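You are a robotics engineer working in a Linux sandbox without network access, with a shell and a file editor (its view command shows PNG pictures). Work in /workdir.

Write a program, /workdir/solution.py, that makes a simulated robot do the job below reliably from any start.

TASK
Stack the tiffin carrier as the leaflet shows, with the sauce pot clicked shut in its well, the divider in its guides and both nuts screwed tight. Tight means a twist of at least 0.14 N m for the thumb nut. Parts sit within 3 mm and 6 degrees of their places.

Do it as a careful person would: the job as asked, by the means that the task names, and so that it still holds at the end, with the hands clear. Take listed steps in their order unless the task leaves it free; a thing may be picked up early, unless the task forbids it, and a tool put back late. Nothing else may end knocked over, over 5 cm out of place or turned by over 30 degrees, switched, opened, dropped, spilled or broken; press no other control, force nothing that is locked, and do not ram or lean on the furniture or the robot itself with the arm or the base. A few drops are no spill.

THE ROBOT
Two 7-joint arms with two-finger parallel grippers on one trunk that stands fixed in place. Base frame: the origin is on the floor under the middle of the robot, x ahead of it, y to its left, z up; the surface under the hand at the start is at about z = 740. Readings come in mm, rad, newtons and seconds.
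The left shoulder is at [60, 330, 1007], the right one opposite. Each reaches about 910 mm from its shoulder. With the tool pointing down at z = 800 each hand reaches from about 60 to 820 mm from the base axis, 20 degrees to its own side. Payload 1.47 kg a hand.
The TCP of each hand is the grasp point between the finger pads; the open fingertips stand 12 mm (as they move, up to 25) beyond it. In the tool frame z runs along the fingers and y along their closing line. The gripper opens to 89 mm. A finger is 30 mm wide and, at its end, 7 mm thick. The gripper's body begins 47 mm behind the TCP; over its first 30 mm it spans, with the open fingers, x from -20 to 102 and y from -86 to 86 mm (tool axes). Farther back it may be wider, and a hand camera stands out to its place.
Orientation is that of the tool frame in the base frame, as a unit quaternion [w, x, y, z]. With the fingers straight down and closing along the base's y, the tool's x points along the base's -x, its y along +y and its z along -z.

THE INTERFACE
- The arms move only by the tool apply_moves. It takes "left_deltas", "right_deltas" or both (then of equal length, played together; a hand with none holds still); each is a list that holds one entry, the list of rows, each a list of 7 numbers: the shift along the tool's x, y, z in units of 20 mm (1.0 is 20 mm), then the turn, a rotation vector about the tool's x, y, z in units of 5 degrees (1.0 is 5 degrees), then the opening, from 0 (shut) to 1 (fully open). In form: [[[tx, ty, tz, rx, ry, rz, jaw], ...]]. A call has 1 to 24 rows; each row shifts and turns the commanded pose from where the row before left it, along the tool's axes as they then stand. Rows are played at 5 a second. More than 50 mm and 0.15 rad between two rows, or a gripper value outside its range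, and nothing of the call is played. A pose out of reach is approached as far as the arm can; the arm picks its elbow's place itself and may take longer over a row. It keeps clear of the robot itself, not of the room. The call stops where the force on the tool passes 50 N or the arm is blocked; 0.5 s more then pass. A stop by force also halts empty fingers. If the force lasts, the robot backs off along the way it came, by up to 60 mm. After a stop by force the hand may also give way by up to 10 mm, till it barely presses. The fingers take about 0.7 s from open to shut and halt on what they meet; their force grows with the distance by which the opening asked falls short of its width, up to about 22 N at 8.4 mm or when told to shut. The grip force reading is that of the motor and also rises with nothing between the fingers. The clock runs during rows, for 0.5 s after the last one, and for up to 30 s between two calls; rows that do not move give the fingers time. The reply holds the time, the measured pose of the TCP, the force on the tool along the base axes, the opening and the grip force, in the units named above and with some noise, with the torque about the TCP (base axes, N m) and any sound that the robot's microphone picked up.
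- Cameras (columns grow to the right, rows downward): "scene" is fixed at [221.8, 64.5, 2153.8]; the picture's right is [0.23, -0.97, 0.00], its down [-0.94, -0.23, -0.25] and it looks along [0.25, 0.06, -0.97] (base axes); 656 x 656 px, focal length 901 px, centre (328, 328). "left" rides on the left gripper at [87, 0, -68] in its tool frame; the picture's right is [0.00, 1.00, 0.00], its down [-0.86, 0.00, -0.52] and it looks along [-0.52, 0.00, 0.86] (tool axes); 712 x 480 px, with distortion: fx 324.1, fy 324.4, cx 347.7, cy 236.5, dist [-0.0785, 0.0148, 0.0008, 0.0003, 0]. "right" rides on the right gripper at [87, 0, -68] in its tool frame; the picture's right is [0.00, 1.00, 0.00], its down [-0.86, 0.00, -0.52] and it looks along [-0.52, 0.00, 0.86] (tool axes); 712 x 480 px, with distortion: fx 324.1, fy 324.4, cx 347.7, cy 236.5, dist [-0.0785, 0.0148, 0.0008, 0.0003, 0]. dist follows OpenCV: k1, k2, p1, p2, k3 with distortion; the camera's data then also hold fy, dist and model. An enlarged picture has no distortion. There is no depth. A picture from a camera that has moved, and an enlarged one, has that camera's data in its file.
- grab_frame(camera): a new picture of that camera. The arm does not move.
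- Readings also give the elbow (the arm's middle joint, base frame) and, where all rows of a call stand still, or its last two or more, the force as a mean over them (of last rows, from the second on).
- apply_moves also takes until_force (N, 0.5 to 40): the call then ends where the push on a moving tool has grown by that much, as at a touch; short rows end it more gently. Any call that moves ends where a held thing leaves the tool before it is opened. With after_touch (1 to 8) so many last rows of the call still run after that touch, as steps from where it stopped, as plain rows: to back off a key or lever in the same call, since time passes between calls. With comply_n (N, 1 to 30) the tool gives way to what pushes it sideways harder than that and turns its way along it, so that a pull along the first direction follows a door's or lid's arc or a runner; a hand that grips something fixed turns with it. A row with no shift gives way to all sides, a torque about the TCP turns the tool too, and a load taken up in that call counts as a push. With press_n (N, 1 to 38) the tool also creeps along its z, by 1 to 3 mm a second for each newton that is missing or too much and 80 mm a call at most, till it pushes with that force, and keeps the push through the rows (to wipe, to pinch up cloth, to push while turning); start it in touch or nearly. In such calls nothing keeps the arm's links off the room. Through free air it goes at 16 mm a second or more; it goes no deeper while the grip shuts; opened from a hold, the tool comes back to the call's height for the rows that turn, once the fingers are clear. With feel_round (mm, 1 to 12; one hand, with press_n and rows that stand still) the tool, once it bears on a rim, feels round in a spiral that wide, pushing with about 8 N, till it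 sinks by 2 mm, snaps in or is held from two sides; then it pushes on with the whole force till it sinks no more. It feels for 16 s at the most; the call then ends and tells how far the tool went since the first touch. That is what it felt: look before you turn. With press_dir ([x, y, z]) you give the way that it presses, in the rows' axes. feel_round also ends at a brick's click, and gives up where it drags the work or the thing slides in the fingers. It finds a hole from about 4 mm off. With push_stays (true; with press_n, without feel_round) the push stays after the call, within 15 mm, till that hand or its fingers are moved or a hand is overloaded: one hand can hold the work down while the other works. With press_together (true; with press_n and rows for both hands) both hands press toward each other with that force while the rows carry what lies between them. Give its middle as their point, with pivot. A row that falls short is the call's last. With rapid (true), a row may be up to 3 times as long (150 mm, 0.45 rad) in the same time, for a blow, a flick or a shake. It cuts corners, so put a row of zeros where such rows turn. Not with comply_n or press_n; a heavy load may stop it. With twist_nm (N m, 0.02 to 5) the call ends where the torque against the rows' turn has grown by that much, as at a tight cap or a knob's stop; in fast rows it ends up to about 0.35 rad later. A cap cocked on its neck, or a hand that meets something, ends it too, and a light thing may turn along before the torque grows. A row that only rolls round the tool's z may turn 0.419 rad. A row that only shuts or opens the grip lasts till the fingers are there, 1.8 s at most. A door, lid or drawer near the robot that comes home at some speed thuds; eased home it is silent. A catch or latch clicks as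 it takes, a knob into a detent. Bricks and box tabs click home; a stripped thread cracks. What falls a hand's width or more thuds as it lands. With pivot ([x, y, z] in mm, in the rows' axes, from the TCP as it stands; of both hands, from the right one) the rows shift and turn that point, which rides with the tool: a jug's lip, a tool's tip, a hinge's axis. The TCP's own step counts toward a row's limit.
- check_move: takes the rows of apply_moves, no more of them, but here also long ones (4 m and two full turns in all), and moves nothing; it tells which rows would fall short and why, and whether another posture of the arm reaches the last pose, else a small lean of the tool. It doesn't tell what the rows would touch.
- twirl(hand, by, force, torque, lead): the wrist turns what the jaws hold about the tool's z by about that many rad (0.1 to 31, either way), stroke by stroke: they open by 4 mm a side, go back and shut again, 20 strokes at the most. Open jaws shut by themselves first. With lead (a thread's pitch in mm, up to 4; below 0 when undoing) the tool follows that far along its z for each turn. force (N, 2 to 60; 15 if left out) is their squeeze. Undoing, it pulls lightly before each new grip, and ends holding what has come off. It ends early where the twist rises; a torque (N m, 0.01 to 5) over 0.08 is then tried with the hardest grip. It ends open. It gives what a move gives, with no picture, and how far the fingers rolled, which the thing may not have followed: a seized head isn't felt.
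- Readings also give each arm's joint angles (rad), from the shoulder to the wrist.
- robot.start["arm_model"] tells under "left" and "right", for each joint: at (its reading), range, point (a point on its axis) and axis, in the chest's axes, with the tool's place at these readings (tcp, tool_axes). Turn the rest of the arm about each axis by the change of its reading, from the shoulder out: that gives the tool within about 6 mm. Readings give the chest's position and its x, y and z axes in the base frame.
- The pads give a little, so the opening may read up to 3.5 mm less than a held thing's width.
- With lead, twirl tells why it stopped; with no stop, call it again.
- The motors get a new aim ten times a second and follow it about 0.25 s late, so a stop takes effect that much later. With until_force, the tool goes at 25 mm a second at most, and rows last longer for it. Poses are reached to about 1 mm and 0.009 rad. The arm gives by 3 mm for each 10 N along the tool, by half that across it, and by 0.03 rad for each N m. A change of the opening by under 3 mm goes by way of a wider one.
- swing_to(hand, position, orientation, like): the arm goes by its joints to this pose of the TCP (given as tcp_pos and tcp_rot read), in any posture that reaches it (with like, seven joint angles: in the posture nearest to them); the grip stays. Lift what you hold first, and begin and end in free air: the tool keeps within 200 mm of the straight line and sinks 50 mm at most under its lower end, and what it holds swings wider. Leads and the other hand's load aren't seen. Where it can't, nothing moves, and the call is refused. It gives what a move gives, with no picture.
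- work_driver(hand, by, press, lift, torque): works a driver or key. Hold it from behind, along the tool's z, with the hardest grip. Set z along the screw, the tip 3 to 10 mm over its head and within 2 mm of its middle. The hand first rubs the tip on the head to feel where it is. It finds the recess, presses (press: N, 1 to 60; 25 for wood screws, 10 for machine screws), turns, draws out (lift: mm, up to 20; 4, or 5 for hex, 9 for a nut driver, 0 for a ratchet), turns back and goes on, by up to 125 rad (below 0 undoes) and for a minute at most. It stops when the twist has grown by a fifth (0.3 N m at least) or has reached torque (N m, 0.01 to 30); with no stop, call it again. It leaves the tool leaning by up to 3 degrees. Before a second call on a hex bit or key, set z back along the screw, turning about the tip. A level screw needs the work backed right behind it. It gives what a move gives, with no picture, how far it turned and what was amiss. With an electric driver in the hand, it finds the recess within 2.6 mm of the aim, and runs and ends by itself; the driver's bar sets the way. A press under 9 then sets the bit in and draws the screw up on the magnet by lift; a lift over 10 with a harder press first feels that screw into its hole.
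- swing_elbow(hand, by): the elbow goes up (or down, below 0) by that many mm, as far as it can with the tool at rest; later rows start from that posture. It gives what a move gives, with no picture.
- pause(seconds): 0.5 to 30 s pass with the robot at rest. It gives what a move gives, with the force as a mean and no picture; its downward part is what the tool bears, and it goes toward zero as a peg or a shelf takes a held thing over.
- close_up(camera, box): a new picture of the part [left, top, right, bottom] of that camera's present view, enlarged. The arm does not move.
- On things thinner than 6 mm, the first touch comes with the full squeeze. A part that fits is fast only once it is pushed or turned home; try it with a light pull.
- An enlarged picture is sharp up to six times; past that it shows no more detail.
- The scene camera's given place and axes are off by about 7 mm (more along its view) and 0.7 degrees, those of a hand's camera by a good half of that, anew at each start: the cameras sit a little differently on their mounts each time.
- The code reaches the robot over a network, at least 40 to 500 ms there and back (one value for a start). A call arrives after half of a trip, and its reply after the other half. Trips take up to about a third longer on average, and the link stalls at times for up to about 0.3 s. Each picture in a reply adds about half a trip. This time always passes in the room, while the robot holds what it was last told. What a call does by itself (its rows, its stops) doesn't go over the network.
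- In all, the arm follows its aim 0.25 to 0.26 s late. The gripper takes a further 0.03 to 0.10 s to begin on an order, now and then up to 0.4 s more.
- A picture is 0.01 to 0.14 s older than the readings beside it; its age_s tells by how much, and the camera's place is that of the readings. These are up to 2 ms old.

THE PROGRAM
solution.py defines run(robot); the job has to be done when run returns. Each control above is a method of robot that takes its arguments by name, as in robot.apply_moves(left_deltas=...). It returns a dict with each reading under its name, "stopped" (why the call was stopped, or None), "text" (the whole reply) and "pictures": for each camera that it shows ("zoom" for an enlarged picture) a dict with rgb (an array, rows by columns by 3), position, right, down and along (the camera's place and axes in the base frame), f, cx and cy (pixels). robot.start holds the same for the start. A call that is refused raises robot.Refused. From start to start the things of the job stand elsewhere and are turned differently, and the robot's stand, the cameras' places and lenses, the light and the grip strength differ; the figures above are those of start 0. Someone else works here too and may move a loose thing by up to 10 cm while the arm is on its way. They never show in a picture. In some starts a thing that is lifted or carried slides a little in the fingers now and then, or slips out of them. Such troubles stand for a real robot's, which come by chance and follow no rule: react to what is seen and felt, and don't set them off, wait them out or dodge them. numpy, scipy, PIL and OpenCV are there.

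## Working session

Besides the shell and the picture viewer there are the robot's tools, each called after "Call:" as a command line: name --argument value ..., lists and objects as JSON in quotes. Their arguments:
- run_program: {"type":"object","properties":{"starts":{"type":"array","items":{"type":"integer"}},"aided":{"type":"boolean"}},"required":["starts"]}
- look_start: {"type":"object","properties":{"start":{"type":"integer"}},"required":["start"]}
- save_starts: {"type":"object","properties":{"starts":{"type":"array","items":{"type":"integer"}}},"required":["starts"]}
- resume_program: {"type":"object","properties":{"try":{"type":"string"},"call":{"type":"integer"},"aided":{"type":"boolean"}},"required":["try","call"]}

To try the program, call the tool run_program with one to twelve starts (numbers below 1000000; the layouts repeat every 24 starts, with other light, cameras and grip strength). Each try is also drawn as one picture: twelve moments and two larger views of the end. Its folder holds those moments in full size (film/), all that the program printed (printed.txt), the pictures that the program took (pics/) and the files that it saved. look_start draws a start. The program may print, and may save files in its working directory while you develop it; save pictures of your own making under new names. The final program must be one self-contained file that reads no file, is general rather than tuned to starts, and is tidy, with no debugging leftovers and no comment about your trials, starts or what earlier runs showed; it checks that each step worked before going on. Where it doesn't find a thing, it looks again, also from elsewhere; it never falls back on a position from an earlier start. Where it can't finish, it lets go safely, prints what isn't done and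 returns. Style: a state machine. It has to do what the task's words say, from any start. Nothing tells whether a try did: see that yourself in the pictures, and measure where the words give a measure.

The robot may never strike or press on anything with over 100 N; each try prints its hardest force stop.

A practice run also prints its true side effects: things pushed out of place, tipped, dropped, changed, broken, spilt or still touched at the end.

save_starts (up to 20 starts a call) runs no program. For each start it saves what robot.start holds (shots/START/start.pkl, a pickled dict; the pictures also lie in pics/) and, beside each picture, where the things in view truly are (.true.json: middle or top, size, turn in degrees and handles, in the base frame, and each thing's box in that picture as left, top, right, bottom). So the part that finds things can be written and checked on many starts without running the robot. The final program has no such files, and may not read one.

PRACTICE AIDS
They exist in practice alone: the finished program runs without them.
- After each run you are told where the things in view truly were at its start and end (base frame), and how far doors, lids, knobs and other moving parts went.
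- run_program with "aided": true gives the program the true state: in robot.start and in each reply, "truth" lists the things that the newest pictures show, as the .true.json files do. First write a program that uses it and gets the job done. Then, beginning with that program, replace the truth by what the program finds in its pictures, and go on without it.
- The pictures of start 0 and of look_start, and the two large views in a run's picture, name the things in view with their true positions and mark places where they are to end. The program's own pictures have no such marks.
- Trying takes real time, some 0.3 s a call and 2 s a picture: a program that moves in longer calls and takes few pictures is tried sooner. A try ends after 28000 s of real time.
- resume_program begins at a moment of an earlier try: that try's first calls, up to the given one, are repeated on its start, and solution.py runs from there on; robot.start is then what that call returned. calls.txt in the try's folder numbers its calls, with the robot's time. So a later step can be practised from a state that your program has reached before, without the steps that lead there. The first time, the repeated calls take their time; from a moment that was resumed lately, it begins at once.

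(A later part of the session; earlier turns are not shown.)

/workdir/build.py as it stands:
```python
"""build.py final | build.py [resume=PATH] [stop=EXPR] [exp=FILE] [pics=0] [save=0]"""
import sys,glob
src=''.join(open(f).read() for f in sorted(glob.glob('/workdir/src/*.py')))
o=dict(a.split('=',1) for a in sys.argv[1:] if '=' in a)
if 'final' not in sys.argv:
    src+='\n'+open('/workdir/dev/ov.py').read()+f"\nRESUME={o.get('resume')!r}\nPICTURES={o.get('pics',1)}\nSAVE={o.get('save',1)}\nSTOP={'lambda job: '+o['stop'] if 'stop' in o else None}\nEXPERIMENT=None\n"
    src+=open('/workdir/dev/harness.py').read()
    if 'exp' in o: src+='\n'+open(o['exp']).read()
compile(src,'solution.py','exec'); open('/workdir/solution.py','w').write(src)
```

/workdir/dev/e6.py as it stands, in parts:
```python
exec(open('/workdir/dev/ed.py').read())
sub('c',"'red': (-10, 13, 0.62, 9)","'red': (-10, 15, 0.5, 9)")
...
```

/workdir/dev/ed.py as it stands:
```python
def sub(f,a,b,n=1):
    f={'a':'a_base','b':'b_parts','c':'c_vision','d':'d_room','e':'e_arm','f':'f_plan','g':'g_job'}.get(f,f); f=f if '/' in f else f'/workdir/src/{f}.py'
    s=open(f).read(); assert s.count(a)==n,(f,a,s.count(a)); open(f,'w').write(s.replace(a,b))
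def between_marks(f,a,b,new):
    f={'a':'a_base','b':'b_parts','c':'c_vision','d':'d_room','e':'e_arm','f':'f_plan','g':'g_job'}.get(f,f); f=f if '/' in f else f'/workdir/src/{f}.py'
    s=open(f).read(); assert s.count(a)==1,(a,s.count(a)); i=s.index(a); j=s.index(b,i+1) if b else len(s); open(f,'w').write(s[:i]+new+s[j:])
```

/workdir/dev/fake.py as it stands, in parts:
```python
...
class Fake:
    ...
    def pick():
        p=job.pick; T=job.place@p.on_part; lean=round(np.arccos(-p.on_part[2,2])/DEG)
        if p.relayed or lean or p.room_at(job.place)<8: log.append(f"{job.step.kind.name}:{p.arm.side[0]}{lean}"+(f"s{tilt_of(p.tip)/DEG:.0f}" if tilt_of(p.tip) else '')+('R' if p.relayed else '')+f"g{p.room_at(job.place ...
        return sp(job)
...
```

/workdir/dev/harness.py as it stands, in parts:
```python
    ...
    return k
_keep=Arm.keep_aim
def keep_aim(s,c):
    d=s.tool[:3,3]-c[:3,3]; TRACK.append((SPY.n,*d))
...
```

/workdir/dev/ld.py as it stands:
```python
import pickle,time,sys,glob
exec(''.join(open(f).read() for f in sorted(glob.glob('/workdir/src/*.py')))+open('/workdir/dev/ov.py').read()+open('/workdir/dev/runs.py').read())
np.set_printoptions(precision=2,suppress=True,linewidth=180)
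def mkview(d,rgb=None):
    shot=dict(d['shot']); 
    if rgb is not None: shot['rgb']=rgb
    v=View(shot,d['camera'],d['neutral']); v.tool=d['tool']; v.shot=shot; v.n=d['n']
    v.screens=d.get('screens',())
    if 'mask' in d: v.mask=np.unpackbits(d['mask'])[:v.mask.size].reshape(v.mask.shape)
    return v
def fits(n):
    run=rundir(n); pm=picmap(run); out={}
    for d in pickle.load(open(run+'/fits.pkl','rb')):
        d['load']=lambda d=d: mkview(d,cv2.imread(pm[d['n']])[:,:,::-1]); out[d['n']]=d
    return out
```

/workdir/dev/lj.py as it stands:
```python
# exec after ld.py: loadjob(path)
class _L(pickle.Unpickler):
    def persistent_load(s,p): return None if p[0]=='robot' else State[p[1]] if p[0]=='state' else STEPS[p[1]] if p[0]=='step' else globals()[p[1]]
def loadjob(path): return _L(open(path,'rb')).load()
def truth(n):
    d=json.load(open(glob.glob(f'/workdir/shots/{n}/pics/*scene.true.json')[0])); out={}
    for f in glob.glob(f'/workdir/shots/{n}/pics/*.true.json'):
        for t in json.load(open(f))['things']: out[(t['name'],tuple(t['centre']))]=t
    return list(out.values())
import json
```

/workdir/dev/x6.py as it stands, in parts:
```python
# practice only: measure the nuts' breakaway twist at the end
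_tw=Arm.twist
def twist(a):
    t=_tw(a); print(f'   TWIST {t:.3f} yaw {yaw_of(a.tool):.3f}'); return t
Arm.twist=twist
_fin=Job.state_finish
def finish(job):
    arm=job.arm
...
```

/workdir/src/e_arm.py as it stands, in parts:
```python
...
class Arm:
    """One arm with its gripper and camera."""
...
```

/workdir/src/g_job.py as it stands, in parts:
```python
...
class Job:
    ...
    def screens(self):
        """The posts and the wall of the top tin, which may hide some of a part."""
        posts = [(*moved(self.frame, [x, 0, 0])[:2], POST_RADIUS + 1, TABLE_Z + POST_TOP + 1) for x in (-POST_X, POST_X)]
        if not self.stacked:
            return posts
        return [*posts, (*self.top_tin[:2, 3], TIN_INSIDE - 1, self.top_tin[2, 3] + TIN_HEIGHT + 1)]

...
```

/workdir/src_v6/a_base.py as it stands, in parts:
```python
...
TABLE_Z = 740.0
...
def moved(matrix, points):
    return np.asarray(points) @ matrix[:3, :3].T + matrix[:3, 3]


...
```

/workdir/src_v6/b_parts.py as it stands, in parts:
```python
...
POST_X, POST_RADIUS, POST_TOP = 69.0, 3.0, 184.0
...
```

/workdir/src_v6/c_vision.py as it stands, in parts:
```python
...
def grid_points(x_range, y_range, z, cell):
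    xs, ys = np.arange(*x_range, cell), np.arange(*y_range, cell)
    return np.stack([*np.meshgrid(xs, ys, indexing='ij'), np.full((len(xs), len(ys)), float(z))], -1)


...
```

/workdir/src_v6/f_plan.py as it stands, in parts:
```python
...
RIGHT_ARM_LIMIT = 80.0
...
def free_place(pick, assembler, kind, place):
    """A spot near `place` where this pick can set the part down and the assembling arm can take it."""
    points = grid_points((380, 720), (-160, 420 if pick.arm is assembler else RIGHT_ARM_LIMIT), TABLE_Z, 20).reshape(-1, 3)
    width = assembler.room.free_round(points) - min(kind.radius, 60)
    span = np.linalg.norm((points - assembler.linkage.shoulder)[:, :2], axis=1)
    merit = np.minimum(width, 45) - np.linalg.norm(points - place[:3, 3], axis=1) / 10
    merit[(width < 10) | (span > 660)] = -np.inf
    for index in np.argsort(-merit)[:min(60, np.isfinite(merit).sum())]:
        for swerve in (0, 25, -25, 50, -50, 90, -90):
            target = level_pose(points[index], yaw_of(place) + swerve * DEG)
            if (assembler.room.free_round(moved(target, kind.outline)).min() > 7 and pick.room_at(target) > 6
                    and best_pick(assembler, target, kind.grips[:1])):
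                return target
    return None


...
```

```bash
cd /workdir; cat src/c_vision.py
```

```text
# -------------------------------------------------------------------------------------- vision

# Colours as (hue, hue tolerance, least and most saturation) in log(R/G), log(B/G) from neutral.
COLOURS = {
    'table': (-53, 22, 0.125, 0.28), 'steel': (0, 360, -1, 0.105), 'cream': (0, 360, -1, 0.125),
    'wood': (-42, 11, 0.36, 0.72), 'orange': (-54, 11, 0.76, 9), 'gold': (-79, 12, 0.55, 9),
    'red': (-10, 15, 0.5, 9), 'pink': (4, 20, 0.27, 0.66), 'green': (-146, 20, 0.27, 9),
    'blue': (134, 22, 0.42, 9), 'navy': (128, 28, 0.16, 0.42),
}
TABLE_TINT = np.array([0.115, -0.155])


def log_tint(rgb):
    logs = np.log(rgb + 4.0)
    return np.stack([logs[..., 0] - logs[..., 1], logs[..., 2] - logs[..., 1]], -1)


def grid_points(x_range, y_range, z, cell):
    xs, ys = np.arange(*x_range, cell), np.arange(*y_range, cell)
    return np.stack([*np.meshgrid(xs, ys, indexing='ij'), np.full((len(xs), len(ys)), float(z))], -1)


def gripper_boxes(opening):
    """What a hand camera sees of its own gripper, as ranges along the tool's axes."""
    half, tip = opening / 2, tip_reach(opening)
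    boxes = [((-22, 22), (-54, 54), (-50, -44))]
    for side in (-1, 1):
        boxes += [((-16, 16), (side * (half - 0.5), side * (half + 14)), (tip - 40, tip + 1)),
                  ((-14, 14), (side * (half / 2), side * (half + 32)), (-46, tip - 37))]
    return boxes


class View:
    """A picture, with the place of its camera and what may hide things in it.

    That is the hand's own gripper, and `screens`: upright cylinders as (x, y, radius, top).
    """

    def __init__(self, shot, camera, neutral=(0.0, 0.0), tool=None, opening=0.0):
        self.rgb = cv2.GaussianBlur(np.asarray(shot['rgb'], np.float32), (0, 0), 0.9)
        self.size = np.array(self.rgb.shape[1::-1])
        self.camera, self.neutral, self.tool, self.screens = camera, np.array(neutral), tool, ()
        self.focal = np.array([shot['f'], shot.get('fy', shot['f'])])
        self.centre = np.array([shot['cx'], shot['cy']]) - 0.5
        self.dist = np.array(shot['dist'], float) if 'dist' in shot else np.zeros(5)
        self.mask = np.zeros(self.rgb.shape[:2], np.uint8)
        for box in gripper_boxes(opening) if tool is not None else ():
            self.hide(moved(tool, list(itertools.product(*box))))

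    @property
    def eye(self):
        return self.camera[:3, 3]

    def depth(self, points):
        return (points - self.eye) @ self.camera[:3, 2]

    def project(self, points):
        local = (points - self.eye) @ self.camera[:3, :3]
        flat = local[..., :2] / np.maximum(local[..., 2:], 1e-3)
        r2 = np.minimum((flat ** 2).sum(-1, keepdims=True), 4.0)
        return self.centre + self.focal * flat * (1 + self.dist[0] * r2 + self.dist[1] * r2 ** 2)

    def inside(self, pixels, margin=0):
        return ((pixels >= margin) & (pixels <= self.size - 1 - margin)).all(-1)

    def hidden(self, pixels):
        """Which pixels show this camera's own fingers or gripper body."""
        columns, rows = np.clip(np.rint(pixels), 0, self.size - 1).astype(int).T
        return self.mask[rows, columns].T > 0

    def hide(self, points):
        """Count the outline of these points as hidden."""
        corners = np.clip(self.project(points), -3e4, 3e4).astype(np.int32)
        cv2.fillConvexPoly(self.mask, cv2.convexHull(corners), 1)

    def screened(self, points, x, y, radius, top):
        """Which points lie behind the wall of an upright cylinder."""
        start, ray = points[..., :2] - (x, y), self.eye - points
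        a, b, c = (ray[..., :2] ** 2).sum(-1), (start * ray[..., :2]).sum(-1), (start ** 2).sum(-1) - radius ** 2
        share = (-b - np.sign(c) * np.sqrt(np.abs(b * b - a * c))) / np.maximum(a, 1e-9)
        return (b * b > a * c) & (share > 0) & (share < 1) & (points[..., 2] + share * ray[..., 2] < top)

    def shows(self, points, margin=2):
        pixels = self.project(points)
        shown = self.inside(pixels, margin) & ~self.hidden(pixels)
        for screen in self.screens:
            shown &= ~self.screened(points, *screen)
        return shown

    def sample(self, pixels):
        grid = pixels.astype(np.float32).reshape(len(pixels), -1, 2)
        colours = cv2.remap(self.rgb, grid, None, cv2.INTER_LINEAR, borderMode=cv2.BORDER_REPLICATE)
        return colours.reshape(pixels.shape[:-1] + (3,))

    def likeness(self, rgb, colour):
        """How much each of these pixels has the named colour, from 0 to 1."""
        hue, tolerance, least, most = COLOURS[colour]
        tint = log_tint(rgb) - self.neutral
        strength = np.hypot(tint[..., 0], tint[..., 1])
        off = np.abs(wrap(np.arctan2(tint[..., 1], tint[..., 0]) / DEG - hue, 360))
        margins = [(tolerance - off) / 6, (strength - least) / 0.05, (most - strength) / 0.05]
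        return np.clip(0.5 + np.minimum.reduce(margins), 0, 1)

    def share(self, points, colour):
        """The share of these points that have the colour; nan if too few of them show."""
        seen = self.shows(points)
        if seen.sum() < max(3, 0.25 * len(points)):
            return np.nan
        return float(self.likeness(self.sample(self.project(points[seen])), colour).mean())


class Plan:
    """A view redrawn as seen from straight above, true to scale at one height."""

    def __init__(self, view, z, cell=1.5):
        self.view, self.z, self.cell = view, z, cell
        rough = grid_points(WORK_X, WORK_Y, z, 20)
        hits = rough[view.inside(view.project(rough))]
        if not len(hits):
            hits = rough[0, :1]
        self.points = grid_points(*zip(hits.min(0)[:2] - 20, hits.max(0)[:2] + 20), z, cell)
        pixels = view.project(self.points)
        self.seen = view.shows(self.points, 0)
        self.rgb = view.sample(pixels)

    def likeness(self, colour):
        return self.view.likeness(self.rgb, colour).astype(np.float32) * self.seen

    def blobs(self, colour, bridge=0.0):
        """Each patch of the colour that lies wholly in view, as (middle, yaw, length, width, area).

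        Gaps of up to `bridge` mm do not part a patch.
        """
        coloured = self.likeness(colour) > 0.5
        joined = ndimage.maximum_filter(coloured, 1 + int(bridge / self.cell))
        labels = ndimage.label(joined, np.ones((3, 3)))[0] * coloured
        rim = ~ndimage.binary_erosion(self.seen)
        for number, box in enumerate(ndimage.find_objects(labels), 1):
            patch = labels[box] == number
            if patch.sum() * self.cell ** 2 < 80 or (patch & rim[box]).sum() * self.cell > 12:
                continue
            middle, (length, width), angle = cv2.minAreaRect(self.points[box][patch][:, :2].astype(np.float32))
            if width > length:
                length, width, angle = width, length, angle + 90
            yield (np.array([*middle, self.z]), angle * DEG, length + self.cell, width + self.cell,
                   patch.sum() * self.cell ** 2)

    def discs(self, radius):
        """The middles of uncoloured discs of this radius, the clearest first."""
        steps = np.arange(-round((radius + 10) / self.cell), round((radius + 10) / self.cell) + 1)
        distance = np.hypot(*np.meshgrid(steps, steps)) * self.cell
        plain, seen = self.likeness('cream'), self.seen.astype(np.float32)
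        shares = []
        for low, high in ((radius - 22, radius - 2), (radius + 2, radius + 9)):
            band = ((distance > low) & (distance < high)).astype(np.float32)
            total, count = (cv2.filter2D(a, -1, band, borderType=cv2.BORDER_CONSTANT) for a in (plain, seen))
            shares.append(np.where(count > 0.7 * band.sum(), total / np.maximum(count, 1), np.nan))
        score = np.nan_to_num(shares[0] - shares[1])
        peaks = (score > 0.45) & (score == ndimage.maximum_filter(score, int(60 / self.cell)))
        return self.points[peaks][np.argsort(-score[peaks])]


def ear_yaw(view, middle):
    """The direction of the two steel ears round this point, and how plainly they show."""
    patch = np.array([[x, y, 0.0] for x in (-77, -74, -63, 63, 74, 77) for y in (-8, -4, 4, 8)])
    beside = np.array([[x, y, 0.0] for x in (-76, -68, 68, 76) for y in (-18, 18)])
    yaws = np.arange(0, np.pi, 2 * DEG)
    scores = np.array([[view.share(moved(level_pose(middle, yaw), marks), 'cream')
                        for marks in (patch, beside)] for yaw in yaws])
    scores = ndimage.uniform_filter1d(np.nan_to_num(scores[:, 0] - 0.7 * scores[:, 1]), 3, mode='wrap')
    return yaws[scores.argmax()], scores.max()


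def tin_colour(view, place, least=0.15):
    """Which tin this is, by the colour of its outside; None if less than that share of it shows."""
    first, last = facing(moved(inverse(place), view.eye), TIN_OUTSIDE)
    wall = moved(place, np.vstack([ring(TIN_OUTSIDE, z, 30, first, last) for z in (10, 20, 30)]))
    shares = np.nan_to_num([view.share(wall, kind.colour) for kind in TINS])
    return TINS[shares.argmax()] if shares.max() > least else None


def neutral_tint(view):
    """The tint that grey things have in this camera, taken from the table's wood."""
    plan = Plan(view, TABLE_Z, 8)
    tints = log_tint(plan.rgb[plan.seen])
    tints = tints[(np.abs(tints - [0.29, -0.29]) < 0.21).all(1)]
    table = np.median(tints, 0)
    return np.median(tints[np.linalg.norm(tints - table, axis=1) < 0.06], 0) - TABLE_TINT


def spot(view, kind):
    """Rough poses of all parts on the table that may be of this kind."""
    found = []
    if kind is FRAME:
        for middle in Plan(view, TABLE_Z + PLATE_TOP).discs(60):
            yaw, score = ear_yaw(view, middle)
            place = level_pose([*middle[:2], TABLE_Z], yaw)
            if score > 0.25 and tin_colour(view, place) is None:
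                found.append(place)
    elif kind in TINS:
        for middle in Plan(view, TABLE_Z + TIN_HEIGHT).discs(TIN_INSIDE):
            yaw, score = ear_yaw(view, middle - Z_AXIS * (TIN_HEIGHT - EAR_TOP))
            place = level_pose([*middle[:2], TABLE_Z], yaw)
            if score > 0.25 and tin_colour(view, place) in (kind, None):
                found.append(place)
    else:
        found = spot_by_colour(view, kind, TABLE_Z)
    return found


# For parts found by their colour: its height, the range of length and width, and the filled share.
BLOB_SHAPES = {
    POT: (12.5, (30, 70), (27, 46), 0.5), STOPPER: (10, (30, 50), (28, 44), 0.6),
    NUT: (12, (20, 42), (19, 33), 0.6), LID: (15, (27, 58), (24, 42), 0.5),
    HANDLE: (35, (50, 80), (10, 38), 0.55), DIVIDER: (18, (75, 150), (1.5, 55), 0.3),
}
HOLDER_FLOOR = 4.0


def spot_by_colour(view, kind, floor):
    """Rough poses of the parts of a kind that stand on the height `floor`."""
    found = []
    z, lengths, widths, filled = BLOB_SHAPES[kind]
    for middle, yaw, length, width, area in Plan(view, floor + z).blobs(kind.colour, 15 if kind is DIVIDER else 0):
        place = level_pose([*middle[:2], floor + (HOLDER_FLOOR if kind is DIVIDER else 0)], yaw)
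        if (lengths[0] < length < lengths[1] and widths[0] < width < widths[1]
                and area > filled * length * width and surroundings_fit(view, kind, place)):
            found.append(place)
    return found


def surroundings_fit(view, kind, place):
    if kind is LID:
        return view.share(moved(place, ring(42, 6)), 'cream') > 0.6
    if kind is HANDLE:
        bar = [[side * x, y, BAR_TOP] for side in (-1, 1) for x in (50, 55, 60) for y in (-5, 0, 5)]
        return view.share(moved(place, bar), 'cream') > 0.3
    around = moved(place, ring(kind.radius + 12, kind.height / 2))
    return view.share(around, kind.colour) < 0.2 and view.share(around, 'table') > 0.3


def spot_carrier(view, stacked):
    """Rough poses of the frame under these parts, given as (kind, pose): by its handle, or its top tin."""
    kind, top = [(kind, place[2, 3]) for kind, place in stacked if kind in (*TINS, HANDLE)][-1]
    if kind is HANDLE:
        return [raised(place, TABLE_Z - top) for place in spot_by_colour(view, HANDLE, top)]
    found = []
    for middle in Plan(view, top + TIN_HEIGHT).discs(TIN_INSIDE):
        yaw, score = ear_yaw(view, middle - Z_AXIS * (TIN_HEIGHT - EAR_TOP))
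        if score > 0.25:
            found.append(level_pose([*middle[:2], TABLE_Z], yaw))
    return found


def edge_points(edges, place, eye):
    return moved(place, np.vstack([edge.points for edge in edges(moved(inverse(place), eye))]))


class Trace:
    """The edge strength that a view shows across each edge point of a model at a guessed pose."""
    STEP = 0.5

    def __init__(self, view, edges, place, reach):
        groups = edges(moved(inverse(place), view.eye))
        points = moved(place, np.vstack([g.points for g in groups]))
        along, outward = (np.vstack([getattr(g, key) for g in groups]) @ place[:3, :3].T
                          for key in ('along', 'outward'))
        colours = np.concatenate([[g.colour] * len(g.points) for g in groups])
        pixels = view.project(points)
        normals = unit(view.project(points + 0.05 * along) - pixels) @ np.array([[0, 1], [-1, 0]])
        normals *= np.sign(((view.project(points + 0.05 * outward) - pixels) * normals).sum(1))[:, None]
        keep = view.shows(points, 6)
        self.view, self.points, self.pixels, self.normals = view, points[keep], pixels[keep], normals[keep]
        self.per_mm = view.focal[0] / np.maximum(view.depth(self.points), 20)
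        self.half = int((reach * self.per_mm.max(initial=1) + 4) / self.STEP)
        self.offsets = np.arange(-self.half, self.half + 1) * self.STEP
        self.strength = np.zeros((0, len(self.offsets)))
        if keep.any():
            self.strength = self._strength(colours[keep])

    def _strength(self, colours):
        lines = self.pixels[:, None] + self.offsets[None, :, None] * self.normals[:, None]
        rgb = self.view.sample(lines)
        slope = np.linalg.norm(ndimage.gaussian_filter1d(rgb, 1.5, axis=1, order=1), axis=2) / self.STEP
        strength = slope / (0.02 * rgb.mean(2) + 1.0)
        for colour in set(colours) - {'any'}:
            rows = colours == colour
            like = self.view.likeness(ndimage.uniform_filter1d(rgb[rows], 3, axis=1), colour)
            weight = (0.25 + 0.75 * np.roll(like, 6, 1)) * (1 - 0.6 * np.roll(like, -6, 1))
            strength[rows] *= ndimage.gaussian_filter1d(weight, 4, axis=1)
        self.slope = slope
        return strength * (self.view.inside(lines, 2) & ~self.view.hidden(lines))

    def gain(self, twists, origin):
        """Pixels that each point moves across its edge for a unit of each twist about `origin`."""
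        speeds = twists[:, None, :3] + np.cross(twists[:, None, 3:], self.points - origin)
        shift = self.view.project(self.points + 1e-3 * speeds) - self.pixels
        return (shift * self.normals).sum(-1).T / 1e-3

    def support(self, shifts, slack):
        """How well the edges show if the points move by each column of `shifts`."""
        width = max(1, int(slack * np.median(self.per_mm) / self.STEP))
        soft = self.strength / (self.strength + 1.5)
        soft = ndimage.uniform_filter1d(ndimage.maximum_filter1d(soft, width, axis=1), width, axis=1)
        index = np.clip(np.rint(shifts / self.STEP).astype(int) + self.half, 0, 2 * self.half)
        return np.take_along_axis(soft, index, 1).sum(0)

    def nearest(self, reach):
        """The offset of the likeliest edge near each point, and whether there is one."""
        spread = np.maximum(reach * self.per_mm, 2.0)[:, None]
        peaks = (self.slope >= np.roll(self.slope, 1, 1)) & (self.slope >= np.roll(self.slope, -1, 1))
        score = peaks * np.sqrt(self.strength) * np.exp(-(self.offsets / spread) ** 2)
        best = np.clip(score.argmax(1), 1, 2 * self.half - 1)
        left, middle, right = (np.take_along_axis(self.slope, best[:, None] + k, 1)[:, 0] for k in (-1, 0, 1))
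        fine = np.clip(0.5 * (left - right) / np.minimum(left - 2 * middle + right, -1e-6), -1, 1)
        return self.offsets[best] + fine * self.STEP, score.max(1) > 0.4


def freedom(axes, shift=(0, 0, 0), rotation=(0, 0, 0)):
    """Twists along and about the given axes, each as large as the pose may be off that way."""
    twists = [np.r_[axes[:3, k] * size, 0, 0, 0] for k, size in enumerate(shift) if size]
    return np.array(twists + [np.r_[0, 0, 0, axes[:3, k] * size] for k, size in enumerate(rotation) if size])


def twisted(place, twist, origin):
    spin = turn(twist[3:])
    return pose(origin + twist[:3] + spin @ (place[:3, 3] - origin), spin @ place[:3, :3])


def search(views, edges, place, twists, origin, reach):
    """The pose on a grid over the given twists at which the model's edges show best."""
    steps = np.linspace(-1, 1, 41 if len(twists) < 3 else 21)
    grid = np.array(list(itertools.product(steps, repeat=len(twists))))
    support = -0.5 * (grid ** 2).sum(1)
    for view in views:
        trace = Trace(view, edges, place, 1.8 * reach)
        if len(trace.points):
            support += trace.support(trace.gain(twists, origin) @ grid.T, reach * (steps[1] - steps[0]))
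    return twisted(place, grid[support.argmax()] @ twists, origin)


def edge_rows(trace, reach):
    """Each point's offset from its edge in pixels, and the weight that it deserves."""
    offsets, found = trace.nearest(reach)
    sigma = np.maximum(0.5, 0.3 * reach * trace.per_mm)
    return offsets, found / (sigma * (1 + (offsets / sigma) ** 2 / 4))


def fit(views, edges, guess, loose, fine=None, origin=None):
    """Fit a model to the views: a search over the twists `loose`, then least squares over `fine`.

    Returns the pose and the share of the model's visible edges that the pictures bear out.
    """
    origin = guess[:3, 3] if origin is None else origin
    fine = loose if fine is None else fine
    reach = np.linalg.norm(loose[:, :3], axis=1).max()
    place = search(views, edges, guess, loose, origin, reach)
    place = search(views, edges, place, 0.3 * loose, origin, 0.3 * reach)
    total, agree = np.zeros(len(fine)), []
    for reach in (1.2, 0.8, 0.6, 0.4, 0.4):
        rows, wanted, agree = [np.eye(len(fine))], [-total], []
        for trace in (Trace(view, edges, place, 2 * reach) for view in views):
            if len(trace.points):
                offsets, weights = edge_rows(trace, reach)
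                rows.append(trace.gain(fine, origin) * weights[:, None])
                wanted.append(offsets * weights)
                agree += list((weights > 0) & (np.abs(offsets) < np.maximum(1.2, 0.35 * trace.per_mm)))
        step = np.linalg.lstsq(np.vstack(rows), np.concatenate(wanted), rcond=None)[0]
        total += step
        place = twisted(place, step @ fine, origin)
    return place, np.sum(agree) / max(len(agree), 30)


def on_table(kind, slack=6.0):
    """The ways in which a rough pose of a part that stands level may be off."""
    return freedom(np.eye(3), (slack, slack, 0), (0, 0, 0 if kind.round else slack / kind.radius))


def fit_level(view, kind, guess, slack, edges=None):
    """Fit a part that stands level. The divider's thin ends are found only once its sides have been."""
    place, agreement = fit([view], edges or kind.edges, guess, on_table(kind, slack))
    if kind is DIVIDER:
        return fit([view], kind.edges, place, freedom(place, (2 * slack, 1, 0), (0, 0, 0.02)))
    return place, agreement


def fit_roughly(view, kind, guess, slack):
    """Fit a part that stands level to a view whose camera may be off along its own axis too."""
    place = fit([view], kind.edges, guess, on_table(kind, slack))[0]
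    return fit([view], kind.edges, place, freedom(view.camera, (slack / 3, slack / 3, 1.2 * slack)),
               freedom(np.eye(3), (slack, slack, slack), np.array([0.002, 0.002, 0.01]) * slack))


def adjust_camera(views, edges, places):
    """One adjustment of a camera's mount, and of the pose of the part that it saw.

    `places` are the part's poses as fitted in each view alone. Returns the common pose and the
    share of the edges that agree with it; the views take over the new mount.
    """
    mount = inverse(views[0].tool) @ views[0].camera
    place = level_pose([*np.mean([p[:2, 3] for p in places], 0), TABLE_Z], yaw_of(places[0]))
    of_part = freedom(np.eye(3), (20, 20, 0.3), (0, 0, 0.1))
    traces = [Trace(view, edges, alone, 1.2) for view, alone in zip(views, places)]
    sightings = []
    for trace, alone in zip(traces, places):
        offsets, weights = edge_rows(trace, 0.5)
        sightings.append((moved(inverse(alone), trace.points), trace.pixels + offsets[:, None] * trace.normals,
                          0.15 * weights))
    total = np.zeros(10)
    for _ in range(4):
        rows, wanted, agree = [np.eye(10)], [-total], []
        for view, trace, (points, seen, weights) in zip(views, traces, sightings):
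            trace.points = moved(place, points)
            trace.pixels = view.project(trace.points)
            offsets = ((seen - trace.pixels) * trace.normals).sum(1)
            of_camera = freedom(view.camera, (5, 5, 5), (0.01, 0.01, 0.01))
            gains = [trace.gain(of_part, place[:3, 3]), -trace.gain(of_camera, view.eye)]
            rows.append(np.hstack(gains) * weights[:, None])
            wanted.append(offsets * weights)
            agree += list(np.abs(offsets) < 0.5 * trace.per_mm)
        step = np.linalg.lstsq(np.vstack(rows), np.concatenate(wanted), rcond=None)[0]
        total += step
        place = twisted(place, step[:4] @ of_part, place[:3, 3])
        mount = mount @ pose(5 * step[4:7], turn(0.01 * step[7:]))
        for view in views:
            view.camera = view.tool @ mount
    return place, np.mean(agree)


def calibrate(views, tin):
    """Correct the views' camera from how they show a tin; returns the share of edges that agree."""
    for slack in (15, 4, 2, 1):
        places = [fit_roughly(view, PINK_TIN, tin, slack)[0] for view in views]
        tin, agreement = adjust_camera(views, tin_edges, places)
    return agreement


def clarity(view, edges, place):
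    """How strongly the model's edges show at this pose."""
    trace = Trace(view, edges, place, 1.0)
    near = np.abs(trace.offsets) <= 0.35 * trace.per_mm[:, None]
    return np.log1p(trace.strength * near).max(1).sum() / max(len(near), 30)


def slides(kind, tool, hold, size):
    """The twists by which a part may slide along the pads, out of them, and tip between them.

    A tin turns as its curved wall slides along.
    """
    twists = freedom(tool, (size, 0, size), (0, 0.02 * size, 0))
    if kind in TINS:
        twists[0, 3:] = tool[:3, 2] * size / hold[1, 3]
    return twists


def read_hold(view, kind, guess, slack):
    """A held part's pose in the tool's frame as the picture has it, and how well the edges agree."""
    fine = np.vstack([slides(kind, view.tool, guess, 2), freedom(view.tool, (0.7, 0.3, 0), (0.01, 0, 0.01))])
    pads = moved(view.tool, [0, 0, tip_reach(kind.grips[0].width) - 7])
    place, agreement = fit([view], kind.edges, view.tool @ guess, slides(kind, view.tool, guess, slack), fine, pads)
    return inverse(view.tool) @ place, agreement
```

```bash
cd /workdir; python3 build.py final; python3 - <<'E'
import ast,re,collections
s=open('solution.py').read(); t=ast.parse(s)
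names=set()
for n in ast.walk(t):
    if isinstance(n,(ast.FunctionDef,ast.ClassDef)): names.add(n.name)
    if isinstance(n,ast.Name) and isinstance(n.ctx,ast.Store): names.add(n.id)
    if isinstance(n,ast.Attribute) and isinstance(n.ctx,ast.Store): names.add(n.attr)
    if isinstance(n,ast.arg): names.add(n.arg)
for n in sorted(names):
    if len(re.findall(r'\b'+n+r'\b',s))<2 and not n.startswith('state_'): print('once',n)
print(max(map(len,s.split('\n'))),[i+1 for i,l in enumerate(s.split('\n')) if len(l)>120])
E
(time python3 dev/fake.py 0 3 8 14) 2>&1 | tail -20
```

```text
123 [1477, 1707]
0 done 10 t1412 calls 723 pics 184 cpu 32 sauce pot:l20Rg13 lid:r10Rg37 handle:r10Rg27
3 done 10 t1372 calls 700 pics 180 cpu 29 lid:r0Rg67 handle:r30Rg26
8 done 10 t1363 calls 697 pics 179 cpu 23 divider:l10g7 lid:r0Rg43 handle:r30Rg79
14 done 10 t1359 calls 696 pics 179 cpu 23 divider:l10g41 lid:r0Rg43 handle:r20Rg60

real	1m48.674s
user	1m48.010s
sys	0m0.534s
```

```bash
cd /workdir; python3 - <<'E'
exec(open('/workdir/dev/ed.py').read())
sub('f',"""    points = grid_points((380, 720), (-160, 420 if pick.arm is assembler else RIGHT_ARM_LIMIT), TABLE_Z, 20).reshape(-1, 3)
""","""    leftmost = 420 if pick.arm is assembler else RIGHT_ARM_LIMIT
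    points = grid_points((380, 720), (-160, leftmost), TABLE_Z, 20).reshape(-1, 3)
""")
sub('g',"""        posts = [(*moved(self.frame, [x, 0, 0])[:2], POST_RADIUS + 1, TABLE_Z + POST_TOP + 1) for x in (-POST_X, POST_X)]
""","""        posts = [(*moved(self.frame, [x, 0, 0])[:2], POST_RADIUS + 1, TABLE_Z + POST_TOP + 1)
                 for x in (-POST_X, POST_X)]
""")
sub('/workdir/dev/harness.py',"_keep=Arm.keep_aim\n","""_tw=Arm.twist
def _twist(s):
    t=_tw(s); print(f' TWIST {t:.3f}'); return t
Arm.twist=_twist
_keep=Arm.keep_aim
""")
E
python3 build.py
```

```text
(no output)
```

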